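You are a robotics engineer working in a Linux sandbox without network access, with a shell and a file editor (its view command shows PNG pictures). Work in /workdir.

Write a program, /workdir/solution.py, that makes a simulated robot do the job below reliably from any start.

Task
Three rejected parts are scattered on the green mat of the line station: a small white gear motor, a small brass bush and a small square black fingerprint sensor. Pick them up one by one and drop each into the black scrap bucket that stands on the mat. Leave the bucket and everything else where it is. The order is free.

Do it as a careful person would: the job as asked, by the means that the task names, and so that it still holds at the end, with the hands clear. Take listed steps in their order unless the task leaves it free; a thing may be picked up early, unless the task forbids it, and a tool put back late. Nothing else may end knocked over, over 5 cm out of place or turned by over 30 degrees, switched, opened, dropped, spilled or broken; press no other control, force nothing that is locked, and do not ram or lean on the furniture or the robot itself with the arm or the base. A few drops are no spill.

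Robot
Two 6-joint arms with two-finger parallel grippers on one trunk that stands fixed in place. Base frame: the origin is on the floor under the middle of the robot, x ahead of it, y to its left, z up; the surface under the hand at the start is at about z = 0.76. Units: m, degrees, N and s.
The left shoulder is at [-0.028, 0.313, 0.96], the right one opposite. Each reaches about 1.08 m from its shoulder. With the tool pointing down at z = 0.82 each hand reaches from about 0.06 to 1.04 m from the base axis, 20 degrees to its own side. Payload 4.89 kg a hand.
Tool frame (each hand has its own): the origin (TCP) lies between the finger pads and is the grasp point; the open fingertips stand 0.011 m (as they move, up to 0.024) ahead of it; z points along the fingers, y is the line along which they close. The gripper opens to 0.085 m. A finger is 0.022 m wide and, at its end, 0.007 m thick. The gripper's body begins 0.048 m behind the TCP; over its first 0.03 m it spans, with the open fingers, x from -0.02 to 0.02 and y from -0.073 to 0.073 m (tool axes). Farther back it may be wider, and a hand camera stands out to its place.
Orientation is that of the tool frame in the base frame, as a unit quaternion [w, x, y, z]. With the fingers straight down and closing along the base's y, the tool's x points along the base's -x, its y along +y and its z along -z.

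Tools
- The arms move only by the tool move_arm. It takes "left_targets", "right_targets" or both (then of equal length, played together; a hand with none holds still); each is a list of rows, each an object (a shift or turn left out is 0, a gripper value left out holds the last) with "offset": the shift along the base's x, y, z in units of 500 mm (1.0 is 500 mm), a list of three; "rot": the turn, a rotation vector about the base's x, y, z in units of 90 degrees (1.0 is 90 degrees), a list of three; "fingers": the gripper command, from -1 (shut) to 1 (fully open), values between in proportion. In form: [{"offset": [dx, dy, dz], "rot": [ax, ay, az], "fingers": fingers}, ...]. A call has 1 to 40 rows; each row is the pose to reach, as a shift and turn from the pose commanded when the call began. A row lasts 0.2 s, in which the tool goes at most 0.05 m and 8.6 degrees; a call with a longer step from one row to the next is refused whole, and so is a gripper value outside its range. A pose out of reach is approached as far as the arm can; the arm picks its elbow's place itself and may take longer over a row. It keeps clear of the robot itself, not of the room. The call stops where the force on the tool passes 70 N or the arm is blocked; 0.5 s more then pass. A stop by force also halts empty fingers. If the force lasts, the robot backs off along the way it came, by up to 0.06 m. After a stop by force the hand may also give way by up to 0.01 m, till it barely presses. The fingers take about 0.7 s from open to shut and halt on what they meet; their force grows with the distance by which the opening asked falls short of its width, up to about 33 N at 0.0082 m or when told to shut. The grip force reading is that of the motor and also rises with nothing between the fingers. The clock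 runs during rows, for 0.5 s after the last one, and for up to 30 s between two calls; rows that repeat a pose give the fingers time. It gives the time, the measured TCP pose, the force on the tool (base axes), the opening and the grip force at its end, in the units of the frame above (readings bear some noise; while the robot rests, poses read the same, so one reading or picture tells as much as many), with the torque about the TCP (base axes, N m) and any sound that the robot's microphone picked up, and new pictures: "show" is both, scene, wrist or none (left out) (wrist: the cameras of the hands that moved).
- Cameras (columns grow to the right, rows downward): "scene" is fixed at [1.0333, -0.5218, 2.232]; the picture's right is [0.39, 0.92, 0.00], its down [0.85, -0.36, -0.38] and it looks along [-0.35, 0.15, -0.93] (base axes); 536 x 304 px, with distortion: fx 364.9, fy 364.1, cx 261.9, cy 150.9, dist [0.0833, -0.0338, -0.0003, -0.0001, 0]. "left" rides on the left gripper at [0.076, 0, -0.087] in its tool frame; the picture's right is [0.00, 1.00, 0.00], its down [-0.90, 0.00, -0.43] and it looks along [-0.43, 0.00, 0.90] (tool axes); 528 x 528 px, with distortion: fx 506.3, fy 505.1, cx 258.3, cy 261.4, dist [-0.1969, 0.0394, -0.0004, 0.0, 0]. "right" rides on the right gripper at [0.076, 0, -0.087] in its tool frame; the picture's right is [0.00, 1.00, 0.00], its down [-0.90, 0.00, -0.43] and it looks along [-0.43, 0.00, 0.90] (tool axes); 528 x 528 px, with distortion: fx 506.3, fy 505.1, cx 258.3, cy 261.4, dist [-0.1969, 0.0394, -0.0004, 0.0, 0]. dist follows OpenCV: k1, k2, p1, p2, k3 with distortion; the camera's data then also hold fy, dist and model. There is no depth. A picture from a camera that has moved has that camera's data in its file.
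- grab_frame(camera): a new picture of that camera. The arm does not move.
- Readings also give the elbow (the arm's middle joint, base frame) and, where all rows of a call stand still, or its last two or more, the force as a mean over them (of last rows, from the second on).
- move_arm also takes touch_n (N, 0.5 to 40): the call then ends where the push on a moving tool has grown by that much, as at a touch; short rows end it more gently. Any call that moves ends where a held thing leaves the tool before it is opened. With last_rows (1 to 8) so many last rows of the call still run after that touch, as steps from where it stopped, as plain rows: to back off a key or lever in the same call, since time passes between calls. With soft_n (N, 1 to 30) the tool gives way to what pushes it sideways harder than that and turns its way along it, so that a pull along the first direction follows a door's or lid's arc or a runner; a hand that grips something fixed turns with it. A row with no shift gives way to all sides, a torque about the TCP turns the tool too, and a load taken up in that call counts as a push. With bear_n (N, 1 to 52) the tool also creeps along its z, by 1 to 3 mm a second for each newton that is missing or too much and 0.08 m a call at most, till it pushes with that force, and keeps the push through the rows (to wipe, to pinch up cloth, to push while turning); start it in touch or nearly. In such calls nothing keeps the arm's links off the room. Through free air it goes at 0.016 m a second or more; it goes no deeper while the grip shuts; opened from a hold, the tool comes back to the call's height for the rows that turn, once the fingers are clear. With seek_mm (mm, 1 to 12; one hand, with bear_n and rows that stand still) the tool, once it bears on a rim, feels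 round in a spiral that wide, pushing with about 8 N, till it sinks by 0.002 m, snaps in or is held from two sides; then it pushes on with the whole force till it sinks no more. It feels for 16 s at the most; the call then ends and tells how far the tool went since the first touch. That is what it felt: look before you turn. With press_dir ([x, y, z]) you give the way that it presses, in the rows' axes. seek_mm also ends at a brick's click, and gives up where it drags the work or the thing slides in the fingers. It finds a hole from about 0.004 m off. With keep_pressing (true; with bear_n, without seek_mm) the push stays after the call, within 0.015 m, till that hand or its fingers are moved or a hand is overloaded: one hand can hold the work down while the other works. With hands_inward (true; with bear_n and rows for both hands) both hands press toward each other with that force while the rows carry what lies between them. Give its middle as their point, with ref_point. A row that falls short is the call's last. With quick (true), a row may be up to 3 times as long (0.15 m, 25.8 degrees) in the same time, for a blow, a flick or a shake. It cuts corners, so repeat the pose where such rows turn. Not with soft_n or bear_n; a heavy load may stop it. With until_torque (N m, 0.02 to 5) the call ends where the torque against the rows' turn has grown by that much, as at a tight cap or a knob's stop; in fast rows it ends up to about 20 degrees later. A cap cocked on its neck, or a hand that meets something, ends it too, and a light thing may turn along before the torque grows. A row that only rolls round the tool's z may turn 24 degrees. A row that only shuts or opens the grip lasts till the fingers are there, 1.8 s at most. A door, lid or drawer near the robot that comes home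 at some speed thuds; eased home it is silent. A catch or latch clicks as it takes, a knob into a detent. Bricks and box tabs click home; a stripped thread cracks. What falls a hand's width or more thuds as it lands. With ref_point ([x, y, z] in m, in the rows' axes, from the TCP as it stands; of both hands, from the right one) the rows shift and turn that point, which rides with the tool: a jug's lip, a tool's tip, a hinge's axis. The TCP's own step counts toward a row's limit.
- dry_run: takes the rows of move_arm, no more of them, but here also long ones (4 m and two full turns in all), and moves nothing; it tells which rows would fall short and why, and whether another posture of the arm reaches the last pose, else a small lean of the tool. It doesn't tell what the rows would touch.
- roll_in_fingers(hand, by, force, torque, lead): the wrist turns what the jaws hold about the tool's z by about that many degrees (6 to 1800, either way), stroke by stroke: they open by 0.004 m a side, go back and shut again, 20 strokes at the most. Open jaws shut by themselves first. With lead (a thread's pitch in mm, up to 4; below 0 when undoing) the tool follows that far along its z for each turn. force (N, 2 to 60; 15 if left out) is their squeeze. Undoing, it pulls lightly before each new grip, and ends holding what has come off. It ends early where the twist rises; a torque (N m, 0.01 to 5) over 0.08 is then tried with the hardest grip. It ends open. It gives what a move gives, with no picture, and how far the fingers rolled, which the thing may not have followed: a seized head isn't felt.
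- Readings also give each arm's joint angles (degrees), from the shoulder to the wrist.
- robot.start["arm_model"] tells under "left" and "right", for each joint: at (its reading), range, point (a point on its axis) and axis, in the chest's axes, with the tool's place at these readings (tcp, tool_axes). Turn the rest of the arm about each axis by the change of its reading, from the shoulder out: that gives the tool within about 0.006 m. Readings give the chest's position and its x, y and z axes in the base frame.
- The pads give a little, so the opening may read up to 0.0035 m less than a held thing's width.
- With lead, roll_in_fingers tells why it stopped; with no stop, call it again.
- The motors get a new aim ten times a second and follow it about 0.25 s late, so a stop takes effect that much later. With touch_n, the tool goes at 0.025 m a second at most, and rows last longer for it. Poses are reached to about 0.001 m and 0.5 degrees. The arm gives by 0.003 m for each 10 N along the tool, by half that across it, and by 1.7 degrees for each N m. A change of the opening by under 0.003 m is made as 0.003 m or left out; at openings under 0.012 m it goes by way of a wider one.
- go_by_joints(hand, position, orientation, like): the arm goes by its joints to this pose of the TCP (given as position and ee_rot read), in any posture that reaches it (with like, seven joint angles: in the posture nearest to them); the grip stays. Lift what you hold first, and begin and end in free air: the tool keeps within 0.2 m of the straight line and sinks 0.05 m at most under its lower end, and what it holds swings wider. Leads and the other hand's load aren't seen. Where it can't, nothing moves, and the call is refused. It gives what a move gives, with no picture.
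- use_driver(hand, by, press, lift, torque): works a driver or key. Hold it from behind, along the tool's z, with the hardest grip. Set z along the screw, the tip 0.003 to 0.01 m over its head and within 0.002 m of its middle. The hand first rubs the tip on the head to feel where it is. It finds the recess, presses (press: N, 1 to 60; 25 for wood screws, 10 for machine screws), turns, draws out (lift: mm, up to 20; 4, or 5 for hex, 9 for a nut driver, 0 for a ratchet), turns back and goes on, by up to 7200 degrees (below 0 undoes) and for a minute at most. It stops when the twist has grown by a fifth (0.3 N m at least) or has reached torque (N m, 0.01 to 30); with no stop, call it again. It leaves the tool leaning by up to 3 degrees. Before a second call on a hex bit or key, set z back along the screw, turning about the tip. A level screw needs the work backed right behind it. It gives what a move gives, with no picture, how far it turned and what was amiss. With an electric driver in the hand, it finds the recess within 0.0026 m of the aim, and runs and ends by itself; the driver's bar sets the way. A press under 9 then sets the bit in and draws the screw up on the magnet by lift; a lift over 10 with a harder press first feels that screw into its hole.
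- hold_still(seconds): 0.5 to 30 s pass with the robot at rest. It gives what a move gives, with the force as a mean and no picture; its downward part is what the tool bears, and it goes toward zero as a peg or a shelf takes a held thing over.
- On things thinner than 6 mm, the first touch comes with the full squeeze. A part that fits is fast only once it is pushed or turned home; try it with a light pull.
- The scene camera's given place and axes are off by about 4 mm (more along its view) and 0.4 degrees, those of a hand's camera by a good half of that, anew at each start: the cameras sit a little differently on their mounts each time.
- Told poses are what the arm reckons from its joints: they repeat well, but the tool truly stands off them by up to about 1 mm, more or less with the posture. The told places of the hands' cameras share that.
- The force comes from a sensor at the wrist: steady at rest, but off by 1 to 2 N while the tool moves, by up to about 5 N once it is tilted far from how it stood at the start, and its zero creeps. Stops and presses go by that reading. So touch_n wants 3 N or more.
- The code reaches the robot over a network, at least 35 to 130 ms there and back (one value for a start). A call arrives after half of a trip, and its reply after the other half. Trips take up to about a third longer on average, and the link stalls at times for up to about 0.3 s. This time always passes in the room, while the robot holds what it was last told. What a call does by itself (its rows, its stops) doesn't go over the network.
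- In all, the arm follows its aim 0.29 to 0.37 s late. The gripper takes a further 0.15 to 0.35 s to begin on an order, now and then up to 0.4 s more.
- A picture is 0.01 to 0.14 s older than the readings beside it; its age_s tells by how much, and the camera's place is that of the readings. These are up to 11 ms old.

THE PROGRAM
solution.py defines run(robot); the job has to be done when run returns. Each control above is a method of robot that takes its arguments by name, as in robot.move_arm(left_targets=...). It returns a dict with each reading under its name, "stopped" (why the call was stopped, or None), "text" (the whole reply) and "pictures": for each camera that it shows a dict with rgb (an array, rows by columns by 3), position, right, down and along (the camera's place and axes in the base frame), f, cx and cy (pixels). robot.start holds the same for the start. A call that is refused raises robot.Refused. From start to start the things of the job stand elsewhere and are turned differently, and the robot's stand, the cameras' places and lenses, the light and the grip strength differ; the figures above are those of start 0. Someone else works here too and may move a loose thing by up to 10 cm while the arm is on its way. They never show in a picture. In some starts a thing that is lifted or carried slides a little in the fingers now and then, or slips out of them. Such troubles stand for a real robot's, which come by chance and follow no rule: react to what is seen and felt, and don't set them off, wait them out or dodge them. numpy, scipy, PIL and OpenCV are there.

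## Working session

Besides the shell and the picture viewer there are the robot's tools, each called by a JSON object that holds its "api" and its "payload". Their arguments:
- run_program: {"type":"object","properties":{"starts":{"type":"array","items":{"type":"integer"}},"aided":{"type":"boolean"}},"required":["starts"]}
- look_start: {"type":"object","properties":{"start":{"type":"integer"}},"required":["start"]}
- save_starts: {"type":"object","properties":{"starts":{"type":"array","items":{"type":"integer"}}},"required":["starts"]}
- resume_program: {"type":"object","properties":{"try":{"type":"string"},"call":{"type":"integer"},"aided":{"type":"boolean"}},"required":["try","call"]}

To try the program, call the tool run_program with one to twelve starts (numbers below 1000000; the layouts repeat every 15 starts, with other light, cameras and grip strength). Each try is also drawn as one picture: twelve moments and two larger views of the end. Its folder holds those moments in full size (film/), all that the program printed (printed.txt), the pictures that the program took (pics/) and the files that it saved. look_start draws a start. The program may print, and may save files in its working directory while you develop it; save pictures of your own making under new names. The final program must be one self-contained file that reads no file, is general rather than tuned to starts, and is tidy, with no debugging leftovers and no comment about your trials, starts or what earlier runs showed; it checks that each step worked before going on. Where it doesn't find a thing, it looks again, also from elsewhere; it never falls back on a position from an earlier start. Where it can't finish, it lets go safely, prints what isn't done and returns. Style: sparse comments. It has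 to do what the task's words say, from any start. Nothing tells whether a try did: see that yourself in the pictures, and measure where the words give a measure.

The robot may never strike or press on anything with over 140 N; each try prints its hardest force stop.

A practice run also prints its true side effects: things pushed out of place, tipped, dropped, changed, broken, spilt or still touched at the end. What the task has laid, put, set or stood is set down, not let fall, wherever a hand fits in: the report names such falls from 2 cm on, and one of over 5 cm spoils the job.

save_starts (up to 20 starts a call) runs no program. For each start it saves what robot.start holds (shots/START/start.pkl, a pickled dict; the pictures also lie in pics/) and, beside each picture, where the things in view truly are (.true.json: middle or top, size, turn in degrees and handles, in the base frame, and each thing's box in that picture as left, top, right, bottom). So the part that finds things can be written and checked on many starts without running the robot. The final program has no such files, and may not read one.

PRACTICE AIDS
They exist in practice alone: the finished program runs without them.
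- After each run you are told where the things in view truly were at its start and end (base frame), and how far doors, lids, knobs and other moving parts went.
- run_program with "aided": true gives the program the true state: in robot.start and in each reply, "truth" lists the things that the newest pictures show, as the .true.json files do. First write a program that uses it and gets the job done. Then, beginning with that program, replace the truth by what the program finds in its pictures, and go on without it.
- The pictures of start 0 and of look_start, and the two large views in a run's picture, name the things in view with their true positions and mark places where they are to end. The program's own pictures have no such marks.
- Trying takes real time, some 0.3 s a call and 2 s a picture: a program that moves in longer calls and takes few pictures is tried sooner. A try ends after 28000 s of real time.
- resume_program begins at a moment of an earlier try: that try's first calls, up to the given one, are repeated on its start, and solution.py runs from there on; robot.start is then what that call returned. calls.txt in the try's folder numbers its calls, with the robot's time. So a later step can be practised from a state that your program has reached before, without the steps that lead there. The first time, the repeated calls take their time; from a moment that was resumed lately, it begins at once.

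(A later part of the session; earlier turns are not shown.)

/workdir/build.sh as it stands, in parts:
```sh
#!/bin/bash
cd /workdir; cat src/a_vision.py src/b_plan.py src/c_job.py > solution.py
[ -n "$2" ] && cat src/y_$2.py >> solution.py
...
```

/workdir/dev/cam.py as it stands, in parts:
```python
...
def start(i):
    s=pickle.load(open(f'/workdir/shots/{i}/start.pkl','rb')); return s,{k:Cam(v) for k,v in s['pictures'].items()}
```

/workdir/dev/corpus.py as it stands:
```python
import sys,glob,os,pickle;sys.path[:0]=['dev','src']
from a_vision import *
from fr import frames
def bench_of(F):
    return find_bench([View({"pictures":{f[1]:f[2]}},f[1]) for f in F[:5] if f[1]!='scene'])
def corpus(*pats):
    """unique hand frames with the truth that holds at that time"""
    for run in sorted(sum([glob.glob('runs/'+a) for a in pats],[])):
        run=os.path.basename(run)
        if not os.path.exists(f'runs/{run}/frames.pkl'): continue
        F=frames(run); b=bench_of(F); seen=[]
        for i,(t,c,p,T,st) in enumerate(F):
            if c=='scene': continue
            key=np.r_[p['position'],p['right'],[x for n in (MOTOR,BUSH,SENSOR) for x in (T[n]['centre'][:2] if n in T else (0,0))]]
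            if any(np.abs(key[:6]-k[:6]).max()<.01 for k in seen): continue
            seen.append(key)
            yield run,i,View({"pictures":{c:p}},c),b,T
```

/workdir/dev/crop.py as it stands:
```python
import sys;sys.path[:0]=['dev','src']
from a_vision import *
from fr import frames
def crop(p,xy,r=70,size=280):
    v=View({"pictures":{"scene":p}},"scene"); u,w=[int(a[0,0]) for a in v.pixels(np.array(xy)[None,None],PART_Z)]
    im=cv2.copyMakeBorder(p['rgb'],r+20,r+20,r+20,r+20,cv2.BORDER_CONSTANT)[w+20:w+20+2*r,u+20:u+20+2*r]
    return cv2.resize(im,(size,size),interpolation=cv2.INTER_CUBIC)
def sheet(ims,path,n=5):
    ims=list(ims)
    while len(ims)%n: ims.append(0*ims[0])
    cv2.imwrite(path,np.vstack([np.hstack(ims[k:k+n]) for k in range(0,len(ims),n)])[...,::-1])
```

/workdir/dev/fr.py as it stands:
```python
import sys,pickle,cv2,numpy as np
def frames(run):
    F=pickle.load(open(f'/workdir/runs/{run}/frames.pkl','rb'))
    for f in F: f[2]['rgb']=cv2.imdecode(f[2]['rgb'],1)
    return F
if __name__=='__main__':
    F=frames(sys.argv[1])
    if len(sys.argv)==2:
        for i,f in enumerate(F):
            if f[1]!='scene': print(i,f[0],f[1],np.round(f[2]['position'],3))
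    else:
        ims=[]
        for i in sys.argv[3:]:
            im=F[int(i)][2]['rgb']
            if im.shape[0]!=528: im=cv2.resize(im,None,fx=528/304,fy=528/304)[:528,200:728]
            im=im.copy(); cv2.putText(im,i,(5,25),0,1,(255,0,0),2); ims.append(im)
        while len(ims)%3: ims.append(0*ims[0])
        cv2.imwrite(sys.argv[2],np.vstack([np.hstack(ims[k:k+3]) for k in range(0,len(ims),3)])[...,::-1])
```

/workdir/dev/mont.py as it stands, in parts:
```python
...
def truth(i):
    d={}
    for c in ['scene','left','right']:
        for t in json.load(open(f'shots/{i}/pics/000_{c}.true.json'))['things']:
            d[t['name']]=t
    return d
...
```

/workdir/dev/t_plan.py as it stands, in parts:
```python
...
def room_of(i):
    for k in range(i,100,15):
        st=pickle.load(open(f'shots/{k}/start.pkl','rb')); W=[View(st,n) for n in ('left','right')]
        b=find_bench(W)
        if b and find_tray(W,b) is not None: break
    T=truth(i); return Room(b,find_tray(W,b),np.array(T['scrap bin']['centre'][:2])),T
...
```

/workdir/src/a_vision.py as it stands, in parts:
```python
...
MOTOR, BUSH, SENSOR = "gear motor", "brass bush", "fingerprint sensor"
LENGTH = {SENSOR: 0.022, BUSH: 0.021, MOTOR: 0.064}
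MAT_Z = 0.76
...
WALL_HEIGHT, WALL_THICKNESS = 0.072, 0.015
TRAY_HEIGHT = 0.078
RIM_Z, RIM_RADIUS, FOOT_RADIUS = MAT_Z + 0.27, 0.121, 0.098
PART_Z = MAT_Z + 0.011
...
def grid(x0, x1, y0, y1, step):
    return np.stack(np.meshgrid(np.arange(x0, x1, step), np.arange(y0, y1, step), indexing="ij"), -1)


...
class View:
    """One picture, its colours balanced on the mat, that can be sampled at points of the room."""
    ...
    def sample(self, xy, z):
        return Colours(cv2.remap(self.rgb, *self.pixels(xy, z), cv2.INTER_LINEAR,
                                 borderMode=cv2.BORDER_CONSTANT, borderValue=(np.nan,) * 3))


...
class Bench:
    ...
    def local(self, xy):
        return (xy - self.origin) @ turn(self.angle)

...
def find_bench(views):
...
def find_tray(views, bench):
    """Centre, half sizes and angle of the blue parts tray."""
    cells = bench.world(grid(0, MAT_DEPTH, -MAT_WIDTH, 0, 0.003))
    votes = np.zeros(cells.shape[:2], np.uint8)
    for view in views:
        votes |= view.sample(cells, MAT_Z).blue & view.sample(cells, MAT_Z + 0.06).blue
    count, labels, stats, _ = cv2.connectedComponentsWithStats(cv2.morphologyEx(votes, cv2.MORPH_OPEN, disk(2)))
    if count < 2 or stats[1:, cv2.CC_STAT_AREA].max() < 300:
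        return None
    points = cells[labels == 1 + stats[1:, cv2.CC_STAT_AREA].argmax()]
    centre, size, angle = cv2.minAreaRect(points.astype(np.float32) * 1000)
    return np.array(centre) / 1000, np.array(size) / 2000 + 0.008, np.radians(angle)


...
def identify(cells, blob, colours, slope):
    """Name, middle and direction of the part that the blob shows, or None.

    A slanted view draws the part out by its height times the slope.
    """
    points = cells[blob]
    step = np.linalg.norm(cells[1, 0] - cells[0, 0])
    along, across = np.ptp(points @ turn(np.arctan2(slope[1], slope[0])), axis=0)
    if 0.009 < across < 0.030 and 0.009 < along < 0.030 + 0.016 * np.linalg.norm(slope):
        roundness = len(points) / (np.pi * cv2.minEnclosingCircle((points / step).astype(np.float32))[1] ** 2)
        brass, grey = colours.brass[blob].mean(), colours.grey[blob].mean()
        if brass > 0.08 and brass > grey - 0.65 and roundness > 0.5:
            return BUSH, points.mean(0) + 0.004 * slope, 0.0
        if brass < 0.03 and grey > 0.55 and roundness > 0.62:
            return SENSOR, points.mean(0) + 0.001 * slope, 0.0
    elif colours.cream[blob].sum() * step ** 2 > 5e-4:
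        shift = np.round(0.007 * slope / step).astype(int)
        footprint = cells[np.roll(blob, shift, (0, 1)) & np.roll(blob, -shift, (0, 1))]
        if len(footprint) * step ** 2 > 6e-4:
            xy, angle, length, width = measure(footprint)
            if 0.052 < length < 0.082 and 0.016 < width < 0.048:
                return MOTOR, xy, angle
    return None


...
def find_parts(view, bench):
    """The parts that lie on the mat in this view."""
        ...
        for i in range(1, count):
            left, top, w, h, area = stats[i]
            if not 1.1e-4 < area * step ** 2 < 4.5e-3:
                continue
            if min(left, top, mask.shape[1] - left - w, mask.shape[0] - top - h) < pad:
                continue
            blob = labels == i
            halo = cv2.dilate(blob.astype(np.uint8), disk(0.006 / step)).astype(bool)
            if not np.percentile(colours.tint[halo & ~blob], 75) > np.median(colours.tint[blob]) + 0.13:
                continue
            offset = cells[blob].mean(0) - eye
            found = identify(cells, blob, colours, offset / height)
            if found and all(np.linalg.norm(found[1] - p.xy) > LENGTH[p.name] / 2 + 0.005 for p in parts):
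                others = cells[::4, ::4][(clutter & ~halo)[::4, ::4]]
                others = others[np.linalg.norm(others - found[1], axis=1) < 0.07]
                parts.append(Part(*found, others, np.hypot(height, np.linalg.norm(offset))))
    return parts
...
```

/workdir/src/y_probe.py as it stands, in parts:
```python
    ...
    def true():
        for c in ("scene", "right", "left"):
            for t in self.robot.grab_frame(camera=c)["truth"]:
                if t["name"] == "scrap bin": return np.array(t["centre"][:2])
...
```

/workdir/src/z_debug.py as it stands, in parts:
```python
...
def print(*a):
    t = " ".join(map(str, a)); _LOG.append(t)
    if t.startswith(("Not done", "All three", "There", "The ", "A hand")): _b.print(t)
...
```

View /tmp/o.png

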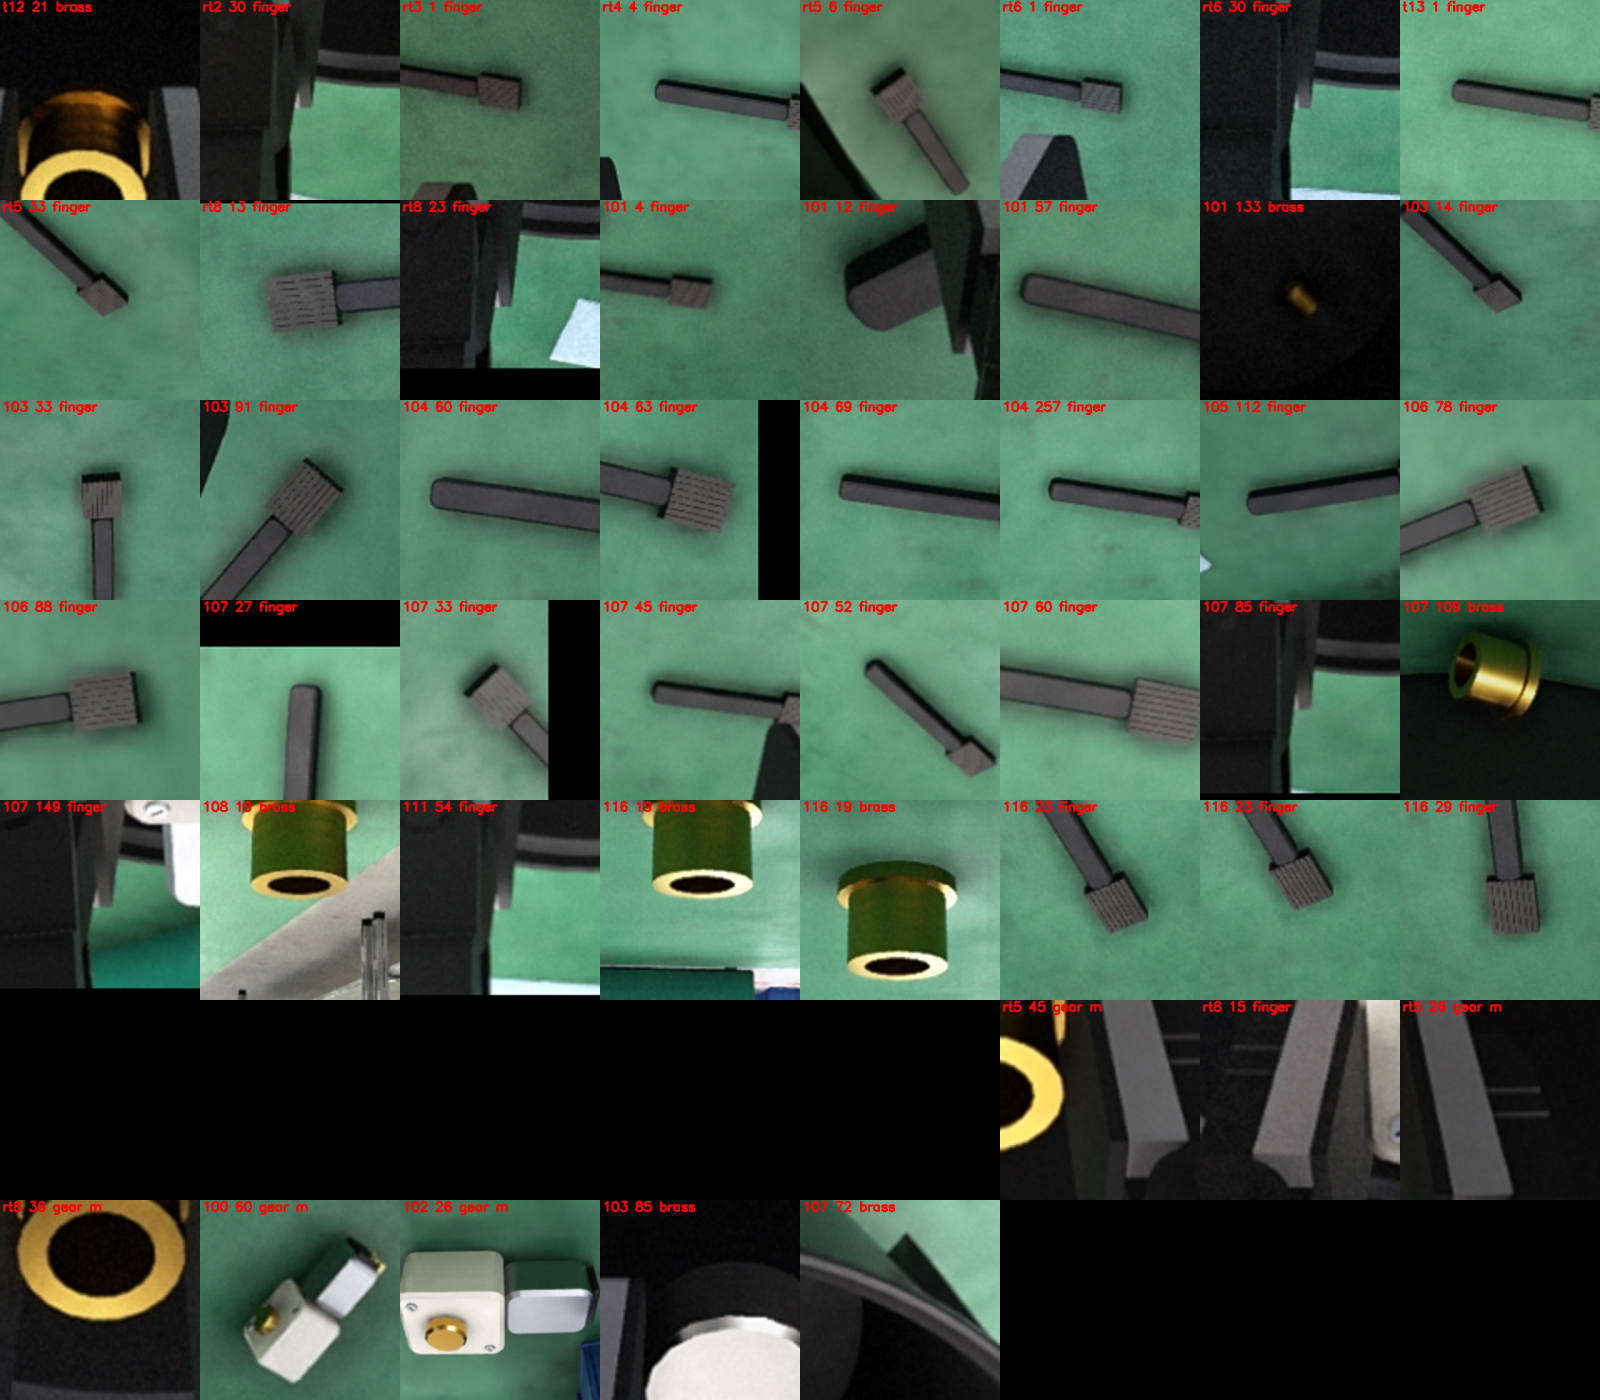

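```bash
cd /workdir && python3 - <<'E'
s=open('src/a_vision.py').read()
def rep(a,b):
    global s
    assert a in s, a
    s=s.replace(a,b)
rep("""        if brass < 0.03 and grey > 0.55 and roundness > 0.62:
""","""        chrome = brass < 0.03 and grey > 0.55 and colours.level[blob].max() > 0.85
        if chrome and roundness > 0.62 and len(points) * step ** 2 < 6.5e-4:
""")
rep("> np.median(colours.tint[blob]) + 0.13:","> max(np.median(colours.tint[blob]), 0) + 0.13:")
open('src/a_vision.py','w').write(s)
E
time python3 dev/t_det.py
```

```text
green ringgreen round area l95 ringG grey brass cream dist err
FALSE 008_start2 30 finger [ -0.01   0.11   0.74 153.89   0.94   0.4    1.     0.    10.88   0.67 167.15]
FALSE 008_start6 30 finger [ -0.02   0.14   0.68 161.88   0.89   0.43   1.     0.     7.78   0.67 312.39]
FALSE 009_start8 23 finger [ -0.01   0.14   0.81 123.07   1.     0.34   1.     0.    13.16   0.7   80.81]
FALSE 010_start107 85 finger [ -0.02   0.13   0.8  159.47   0.8    0.41   1.     0.     0.     0.67 172.78]
FALSE 010_start107 109 brass  [ -0.13   0.14   0.52 504.25   1.88   0.25   0.02   0.87 208.     0.23  15.84]
FALSE 010_start107 149 finger [ -0.03   0.11   0.86 139.84   0.98   0.4    1.     0.    14.76   0.68 398.3 ]
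FALSE 015_start108 19 brass  [ -0.04   0.3    0.81 349.     1.19   0.65   0.03   0.63 147.25   0.17  26.08]
FALSE 015_start111 54 finger [ -0.     0.12   0.66 171.53   0.94   0.42   1.     0.    11.64   0.67 304.45]
FALSE 015_start116 19 brass  [  0.01   0.34   0.92 373.75   1.6    1.     0.36   0.26 222.5    0.17  34.82]
FALSE 015_start116 19 brass  [  0.17   0.3    0.73 172.     0.55   0.88   0.01   0.4    5.     0.13  17.02]
fingerprint sensor 229
[[ -0.06   0.26   0.67 146.79   0.73   0.47   0.64   0.     0.     0.15   0.19]
 [ -0.05   0.28   0.74 200.03   0.91   0.56   0.71   0.     0.     0.15   0.51]
 [  0.01   0.32   0.96 420.56   1.51   0.99   0.94   0.   127.     0.46   2.87]
 [  0.06   0.37   1.   506.64   2.07   1.     1.     0.   414.27   0.71   6.12]
 [  0.07   0.41   1.01 520.     2.16   1.     1.     0.   432.     0.84   9.88]]
brass bush 254
[[ -0.35   0.09   0.56 142.25   0.63   0.28   0.     0.12   0.     0.13   0.13]
 [ -0.25   0.24   0.6  271.31   0.9    0.6    0.     0.27  32.32   0.15   0.36]
 [ -0.05   0.32   0.84 500.     1.57   1.     0.06   0.77 263.3    0.5    2.92]
 [  0.02   0.35   0.99 766.44   2.11   1.     0.52   0.93 404.92   0.74   8.03]
 [  0.12   0.39   1.   924.95   2.41   1.     0.7    1.   493.64   0.79  14.72]]
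gear motor 233
[[  -0.08    0.17    0.34 1605.38    1.27    0.      0.6     0.   1044.      0.14    0.24]
 [  -0.06    0.23    0.4  1807.66    1.33    0.3     0.76    0.   1110.66    0.15    0.68]
 [   0.01    0.3     0.5  2214.62    1.83    0.99    0.87    0.06 1681.09    0.5     3.16]
 [   0.06    0.36    0.67 3444.35    2.21    1.      0.97    0.1  2263.96    0.75    7.38]
 [   0.09    0.38    0.71 3779.27    2.31    1.      1.      0.1  2430.36    0.84   12.25]]
10 false 8 missed
real	1m28.690s
user	2m39.880s
sys	0m9.950s
```

View /tmp/o.png

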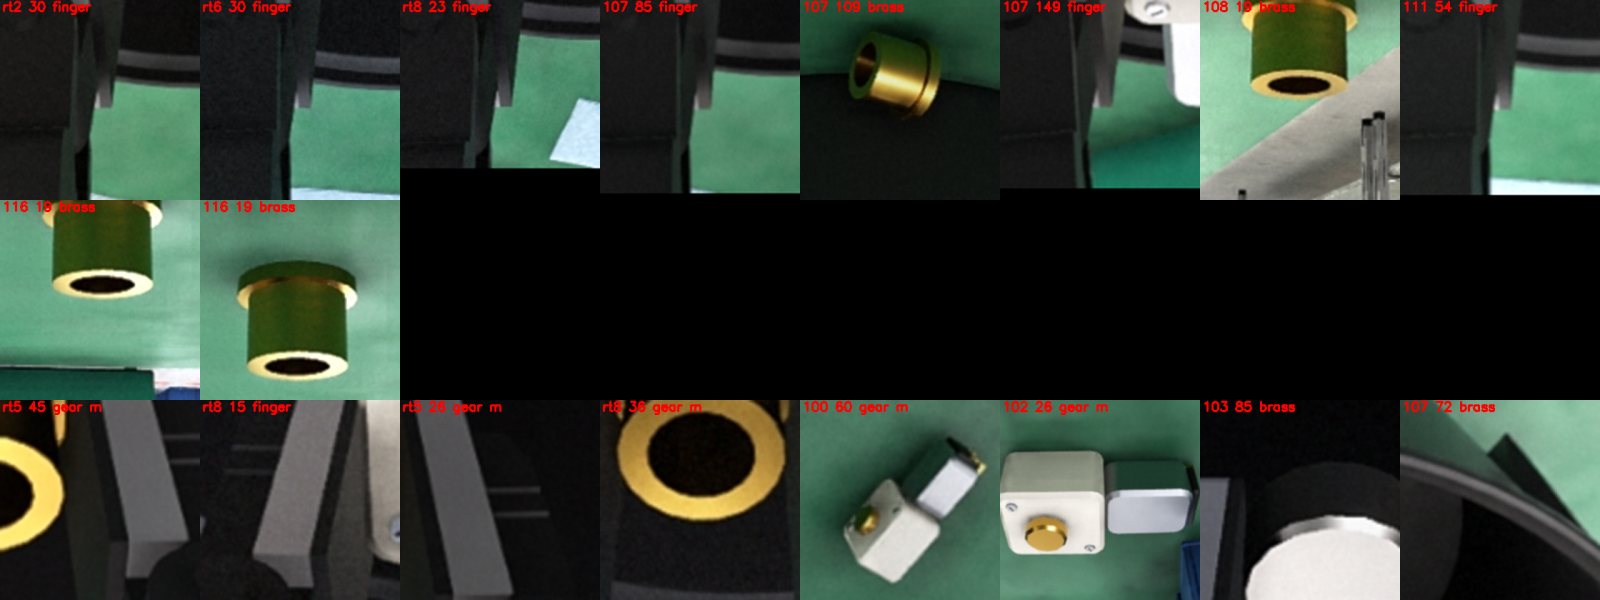

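```bash
cd /workdir && cat dev/mont.py | head -20; cat > dev/t_shots.py <<'E'
import sys;sys.path[:0]=['dev','src']
from a_vision import *
from crop import crop,sheet
from mont import truth
import pickle,os
from multiprocessing import Pool
cv2.setNumThreads(1)
def one(k):
    st=pickle.load(open(f'shots/{k}/start.pkl','rb')); W=[View(st,n) for n in ('left','right')]
    b=find_bench(W); T=truth(k); out=[]
    if b is None: return [('nobench',k,None)]
    for v in W:
        P=find_parts(v,b)
        for p in P:
            if p.name not in T: out.append(('untrue',k,crop(v.picture,p.xy,50,200))); continue
            e=np.linalg.norm(p.xy-T[p.name]['centre'][:2])
            out.append(('ok',k,e) if e<.015 else ('false',k,crop(v.picture,p.xy,50,200)))
        for n in LENGTH:
            if n in T and not any(p.name==n for p in P):
                c=np.array(T[n]['centre'])
                if not v.sample(c[:2]+grid(-.04,.04,-.04,.04,.005),PART_Z).seen.all(): continue
                q=v.sample(c[:2]+grid(-.012,.012,-.012,.012,.001),PART_Z)
                if q.dark.mean()>.99: continue
                out.append(('miss',k,crop(v.picture,c[:2],40,200)))
    return out
with Pool(2) as pool: R=sum(pool.map(one,sorted(map(int,os.listdir('shots')))),[])
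from collections import Counter
print(Counter(r[0] for r in R)); print('err',np.percentile([r[2] for r in R if r[0]=='ok'],[50,95,100]).round(4))
ims=[]
for r in R:
    if r[0] in ('false','miss','untrue'): cv2.putText(r[2],f'{r[0]} {r[1]}',(3,15),0,.5,(255,0,0),1); ims.append(r[2])
if ims: sheet(ims[:48],'/tmp/o.png',8)
E
python3 dev/t_shots.py
```

```text
import pickle,json,numpy as np,cv2,sys
def truth(i):
    d={}
    for c in ['scene','left','right']:
        for t in json.load(open(f'shots/{i}/pics/000_{c}.true.json'))['things']:
            d[t['name']]=t
    return d
if __name__=='__main__':
    ids=[int(a) for a in sys.argv[2:]]
    rows=[]
    for i in ids:
        s=pickle.load(open(f'shots/{i}/start.pkl','rb'))
        p=s['pictures']
        sc=cv2.resize(p['scene']['rgb'],None,fx=528/304,fy=528/304,interpolation=cv2.INTER_CUBIC)
        r=np.hstack([sc,p['right']['rgb'],p['left']['rgb']]).copy()
        cv2.putText(r,str(i),(5,25),0,1,(255,0,0),2)
        rows.append(r)
    cv2.imwrite(sys.argv[1],np.vstack(rows)[...,::-1])
Counter({'ok': 328, 'nobench': 6, 'miss': 3})
err [0.0032 0.0071 0.0105]
```

View /tmp/o.png

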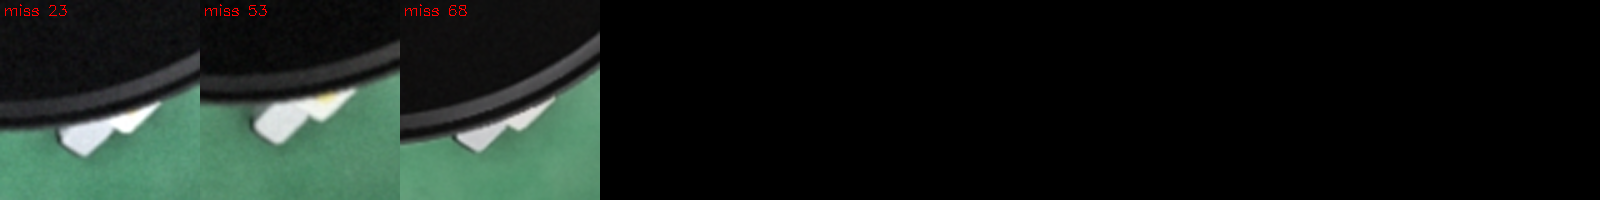

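```bash
cd /workdir && cat > /tmp/tray.py <<'E'
import sys;sys.path[:0]=['dev']
from corpus import *
import json
for k in range(100):
    for c in ('left','right','scene'):
        for t in json.load(open(f'shots/{k}/pics/000_{c}.true.json'))['things']:
            if t['name'] not in (MOTOR,BUSH,SENSOR,'scrap bin') or k==0 and c=='scene': print(k,t)
    if k>3: break
for run in sorted(glob.glob('runs/00[89]_*')+glob.glob('runs/01[05]_*')):
    F=frames(os.path.basename(run)); W=[View({"pictures":{f[1]:f[2]}},f[1]) for f in F[:5] if f[1]!='scene']; b=find_bench(W); tr=find_tray(W,b)
    T=F[-1][3].get('parts bin')
    print(run[5:],b.origin.round(3),round(np.degrees(b.angle),1),tr and (b.local(tr[0]).round(3),np.sort(tr[1]).round(3),round(np.degrees(tr[2])%90)), T and ((1e3*(tr[0]-T['centre'][:2])).round(),T.get('size'),T['yaw']%90))
E
python3 /tmp/tray.py | cut -c1-220
```

```text
0 {'name': 'gear motor', 'centre': [0.573, -0.024, 0.771], 'size': [0.032, 0.064, 0.022], 'yaw': 173.0, 'tilt': 0, 'foot_top_z': [0.76, 0.782], 'box': [319, 142, 336, 153]}
0 {'name': 'scrap bin', 'centre': [0.786, -0.401, 0.895], 'size': [0.24, 0.24, 0.27], 'yaw': 80.0, 'tilt': 0, 'foot_top_z': [0.76, 1.03], 'box': [232, 179, 304, 254]}
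0 {'name': 'brass bush', 'centre': [0.471, -0.403, 0.768], 'size': [0.021, 0.021, 0.016], 'yaw': -132.0, 'tilt': 0, 'foot_top_z': [0.76, 0.776], 'box': [235, 158, 240, 164]}
0 {'name': 'fingerprint sensor', 'centre': [0.605, -0.629, 0.766], 'size': [0.022, 0.022, 0.012], 'yaw': -73.0, 'tilt': 0, 'foot_top_z': [0.76, 0.772], 'box': [194, 206, 201, 213]}
008_start1 [0.321 0.046] 0.0 (array([ 0.457, -0.113]), array([0.067, 0.1  ]), 4) (array([ 8., -2.]), [0.11, 0.17, 0.075], 4.0)
008_start10 [0.325 0.049] -0.5 (array([ 0.457, -0.111]), array([0.071, 0.102]), 4) (array([12., -1.]), [0.11, 0.17, 0.075], 4.0)
008_start11 [0.373 0.05 ] 0.0 (array([ 0.459, -0.112]), array([0.071, 0.102]), 5) (array([12.,  3.]), [0.11, 0.17, 0.075], 4.0)
008_start12 [0.321 0.04 ] 0.0 (array([ 0.454, -0.112]), array([0.068, 0.1  ]), 4) (array([ 5., -7.]), [0.11, 0.17, 0.075], 4.0)
008_start2 [0.321 0.044] 0.0 (array([ 0.457, -0.114]), array([0.069, 0.101]), 4) (array([ 8., -5.]), [0.11, 0.17, 0.075], 4.0)
008_start3 [0.323 0.05 ] 0.0 (array([ 0.463, -0.112]), array([0.071, 0.103]), 4) (array([16.,  3.]), [0.11, 0.17, 0.075], 4.0)
008_start4 [0.271 0.   ] 0.0 (array([ 0.459, -0.114]), array([0.07 , 0.102]), 4) (array([10.,  1.]), [0.11, 0.17, 0.075], 4.0)
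008_start5 [0.325 0.047] -0.5 (array([ 0.46 , -0.111]), array([0.07 , 0.102]), 4) (array([14., -3.]), [0.11, 0.17, 0.075], 4.0)
008_start6 [ 0.321 -0.004] 0.0 (array([ 0.454, -0.114]), array([0.068, 0.1  ]), 4) (array([ 5., -3.]), [0.11, 0.17, 0.075], 4.0)
008_start7 [0.323 0.046] 0.0 (array([ 0.457, -0.113]), array([0.07, 0.1 ]), 4) (array([10., -2.]), [0.11, 0.17, 0.075], 4.0)
008_start8 [0.325 0.002] 0.0 (array([ 0.463, -0.115]), array([0.07 , 0.103]), 4) (array([18.,  2.]), [0.11, 0.17, 0.075], 4.0)
008_start9 [0.371 0.052] 0.0 (array([ 0.462, -0.112]), array([0.07 , 0.102]), 4) (array([13.,  5.]), [0.11, 0.17, 0.075], 4.0)
009_start13 [0.321 0.046] 0.0 (array([ 0.458, -0.112]), array([0.07, 0.1 ]), 4) (array([ 9., -1.]), [0.11, 0.17, 0.075], 4.0)
009_start14 [ 0.321 -0.006] 0.0 (array([ 0.457, -0.112]), array([0.069, 0.1  ]), 4) (array([ 8., -3.]), [0.11, 0.17, 0.075], 4.0)
009_start5 [0.325 0.047] -0.5 (array([ 0.46 , -0.111]), array([0.07 , 0.102]), 4) (array([14., -3.]), [0.11, 0.17, 0.075], 4.0)
009_start8 [0.325 0.002] 0.0 (array([ 0.463, -0.115]), array([0.07 , 0.103]), 4) (array([18.,  2.]), [0.11, 0.17, 0.075], 4.0)
010_start100 [0.323 0.048] 0.0 (array([ 0.461, -0.113]), array([0.07 , 0.102]), 4) (array([14.,  0.]), [0.11, 0.17, 0.075], 4.0)
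010_start101 [0.369 0.048] 0.0 (array([ 0.46 , -0.111]), array([0.07 , 0.101]), 4) (array([9., 2.]), [0.11, 0.17, 0.075], 4.0)
010_start102 [0.321 0.05 ] 0.0 (array([ 0.455, -0.112]), array([0.069, 0.101]), 5) (array([6., 3.]), [0.11, 0.17, 0.075], 4.0)
010_start103 [0.319 0.044] 0.0 (array([ 0.454, -0.113]), array([0.068, 0.1  ]), 4) (array([ 3., -4.]), [0.11, 0.17, 0.075], 4.0)
010_start104 [ 0.321 -0.006] 0.0 (array([ 0.459, -0.115]), array([0.07 , 0.101]), 4) (array([10., -6.]), [0.11, 0.17, 0.075], 4.0)
010_start105 [0.327 0.049] -0.5 (array([ 0.46, -0.11]), array([0.071, 0.102]), 5) (array([17., -0.]), [0.11, 0.17, 0.075], 4.0)
010_start106 [0.319 0.046] 0.0 (array([ 0.459, -0.113]), array([0.069, 0.101]), 4) (array([ 8., -2.]), [0.11, 0.17, 0.075], 4.0)
010_start107 [0.323 0.049] -0.5 (array([ 0.455, -0.109]), array([0.068, 0.1  ]), 4) (array([8., 1.]), [0.11, 0.17, 0.075], 4.0)
015_start108 [0.319 0.043] 0.5 (array([ 0.451, -0.112]), array([0.067, 0.099]), 4) (array([ 1., -0.]), [0.11, 0.17, 0.075], 4.0)
015_start111 [ 0.321 -0.002] 0.0 (array([ 0.462, -0.115]), array([0.07 , 0.103]), 3) (array([13., -2.]), [0.11, 0.17, 0.075], 4.0)
015_start116 [0.375 0.046] 0.0 (array([ 0.458, -0.11 ]), array([0.069, 0.102]), 4) (array([13.,  1.]), [0.11, 0.17, 0.075], 4.0)
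015_start117 [0.327 0.051] -0.5 (array([ 0.451, -0.111]), array([0.069, 0.1  ]), 4) (array([8., 1.]), [0.11, 0.17, 0.075], 4.0)
```

```bash
cd /workdir && python3 - <<'E'
s=open('src/a_vision.py').read()
def rep(a,b):
    global s
    assert a in s, a
    s=s.replace(a,b)
rep("TRAY_HEIGHT = 0.078","TRAY_HEIGHT = 0.076")
rep("view.sample(cells, MAT_Z + 0.06).blue","view.sample(cells, MAT_Z + TRAY_HEIGHT).blue")
rep("np.array(size) / 2000 + 0.008","np.array(size) / 2000")
open('src/a_vision.py','w').write(s)
E
python3 /tmp/tray.py | cut -c1-220 | tail -28
```

```text
008_start1 [0.321 0.046] 0.0 (array([ 0.448, -0.113]), array([0.057, 0.083]), 5) (array([-1., -2.]), [0.11, 0.17, 0.075], 4.0)
008_start10 [0.325 0.049] -0.5 (array([ 0.448, -0.11 ]), array([0.059, 0.085]), 4) (array([3., 1.]), [0.11, 0.17, 0.075], 4.0)
008_start11 [0.373 0.05 ] 0.0 (array([ 0.45 , -0.111]), array([0.06 , 0.085]), 5) (array([3., 4.]), [0.11, 0.17, 0.075], 4.0)
008_start12 [0.321 0.04 ] 0.0 (array([ 0.445, -0.112]), array([0.059, 0.083]), 4) (array([-4., -7.]), [0.11, 0.17, 0.075], 4.0)
008_start2 [0.321 0.044] 0.0 (array([ 0.448, -0.113]), array([0.058, 0.084]), 4) (array([-1., -4.]), [0.11, 0.17, 0.075], 4.0)
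008_start3 [0.323 0.05 ] 0.0 (array([ 0.453, -0.112]), array([0.06 , 0.086]), 4) (array([6., 3.]), [0.11, 0.17, 0.075], 4.0)
008_start4 [0.271 0.   ] 0.0 (array([ 0.451, -0.112]), array([0.059, 0.085]), 4) (array([2., 3.]), [0.11, 0.17, 0.075], 4.0)
008_start5 [0.325 0.047] -0.5 (array([ 0.451, -0.11 ]), array([0.059, 0.085]), 4) (array([ 5., -2.]), [0.11, 0.17, 0.075], 4.0)
008_start6 [ 0.321 -0.004] 0.0 (array([ 0.446, -0.113]), array([0.058, 0.083]), 4) (array([-3., -2.]), [0.11, 0.17, 0.075], 4.0)
008_start7 [0.323 0.046] 0.0 (array([ 0.448, -0.112]), array([0.059, 0.084]), 4) (array([ 1., -1.]), [0.11, 0.17, 0.075], 4.0)
008_start8 [0.325 0.002] 0.0 (array([ 0.454, -0.113]), array([0.06 , 0.086]), 4) (array([9., 4.]), [0.11, 0.17, 0.075], 4.0)
008_start9 [0.371 0.052] 0.0 (array([ 0.452, -0.112]), array([0.059, 0.084]), 4) (array([3., 5.]), [0.11, 0.17, 0.075], 4.0)
009_start13 [0.321 0.046] 0.0 (array([ 0.45 , -0.111]), array([0.058, 0.084]), 4) (array([1., 0.]), [0.11, 0.17, 0.075], 4.0)
009_start14 [ 0.321 -0.006] 0.0 (array([ 0.449, -0.112]), array([0.059, 0.084]), 4) (array([-0., -3.]), [0.11, 0.17, 0.075], 4.0)
009_start5 [0.325 0.047] -0.5 (array([ 0.451, -0.11 ]), array([0.059, 0.085]), 4) (array([ 5., -2.]), [0.11, 0.17, 0.075], 4.0)
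009_start8 [0.325 0.002] 0.0 (array([ 0.454, -0.113]), array([0.06 , 0.086]), 4) (array([9., 4.]), [0.11, 0.17, 0.075], 4.0)
010_start100 [0.323 0.048] 0.0 (array([ 0.452, -0.113]), array([0.06 , 0.085]), 4) (array([ 5., -0.]), [0.11, 0.17, 0.075], 4.0)
010_start101 [0.369 0.048] 0.0 (array([ 0.45 , -0.111]), array([0.059, 0.083]), 4) (array([-1.,  2.]), [0.11, 0.17, 0.075], 4.0)
010_start102 [0.321 0.05 ] 0.0 (array([ 0.446, -0.112]), array([0.059, 0.084]), 4) (array([-3.,  3.]), [0.11, 0.17, 0.075], 4.0)
010_start103 [0.319 0.044] 0.0 (array([ 0.446, -0.113]), array([0.057, 0.083]), 4) (array([-5., -4.]), [0.11, 0.17, 0.075], 4.0)
010_start104 [ 0.321 -0.006] 0.0 (array([ 0.45 , -0.113]), array([0.059, 0.084]), 4) (array([ 1., -4.]), [0.11, 0.17, 0.075], 4.0)
010_start105 [0.327 0.049] -0.5 (array([ 0.451, -0.111]), array([0.06 , 0.086]), 6) (array([ 8., -0.]), [0.11, 0.17, 0.075], 4.0)
010_start106 [0.319 0.046] 0.0 (array([ 0.449, -0.112]), array([0.058, 0.083]), 4) (array([-2., -1.]), [0.11, 0.17, 0.075], 4.0)
010_start107 [0.323 0.049] -0.5 (array([ 0.447, -0.11 ]), array([0.058, 0.083]), 4) (array([-1.,  0.]), [0.11, 0.17, 0.075], 4.0)
015_start108 [0.319 0.043] 0.5 (array([ 0.443, -0.111]), array([0.057, 0.082]), 4) (array([-8.,  1.]), [0.11, 0.17, 0.075], 4.0)
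015_start111 [ 0.321 -0.002] 0.0 (array([ 0.453, -0.113]), array([0.06 , 0.085]), 4) (array([ 4., -0.]), [0.11, 0.17, 0.075], 4.0)
015_start116 [0.375 0.046] 0.0 (array([ 0.449, -0.111]), array([0.059, 0.085]), 4) (array([4., 0.]), [0.11, 0.17, 0.075], 4.0)
015_start117 [0.327 0.051] -0.5 (array([ 0.443, -0.111]), array([0.058, 0.084]), 4) (array([-0.,  1.]), [0.11, 0.17, 0.075], 4.0)
```

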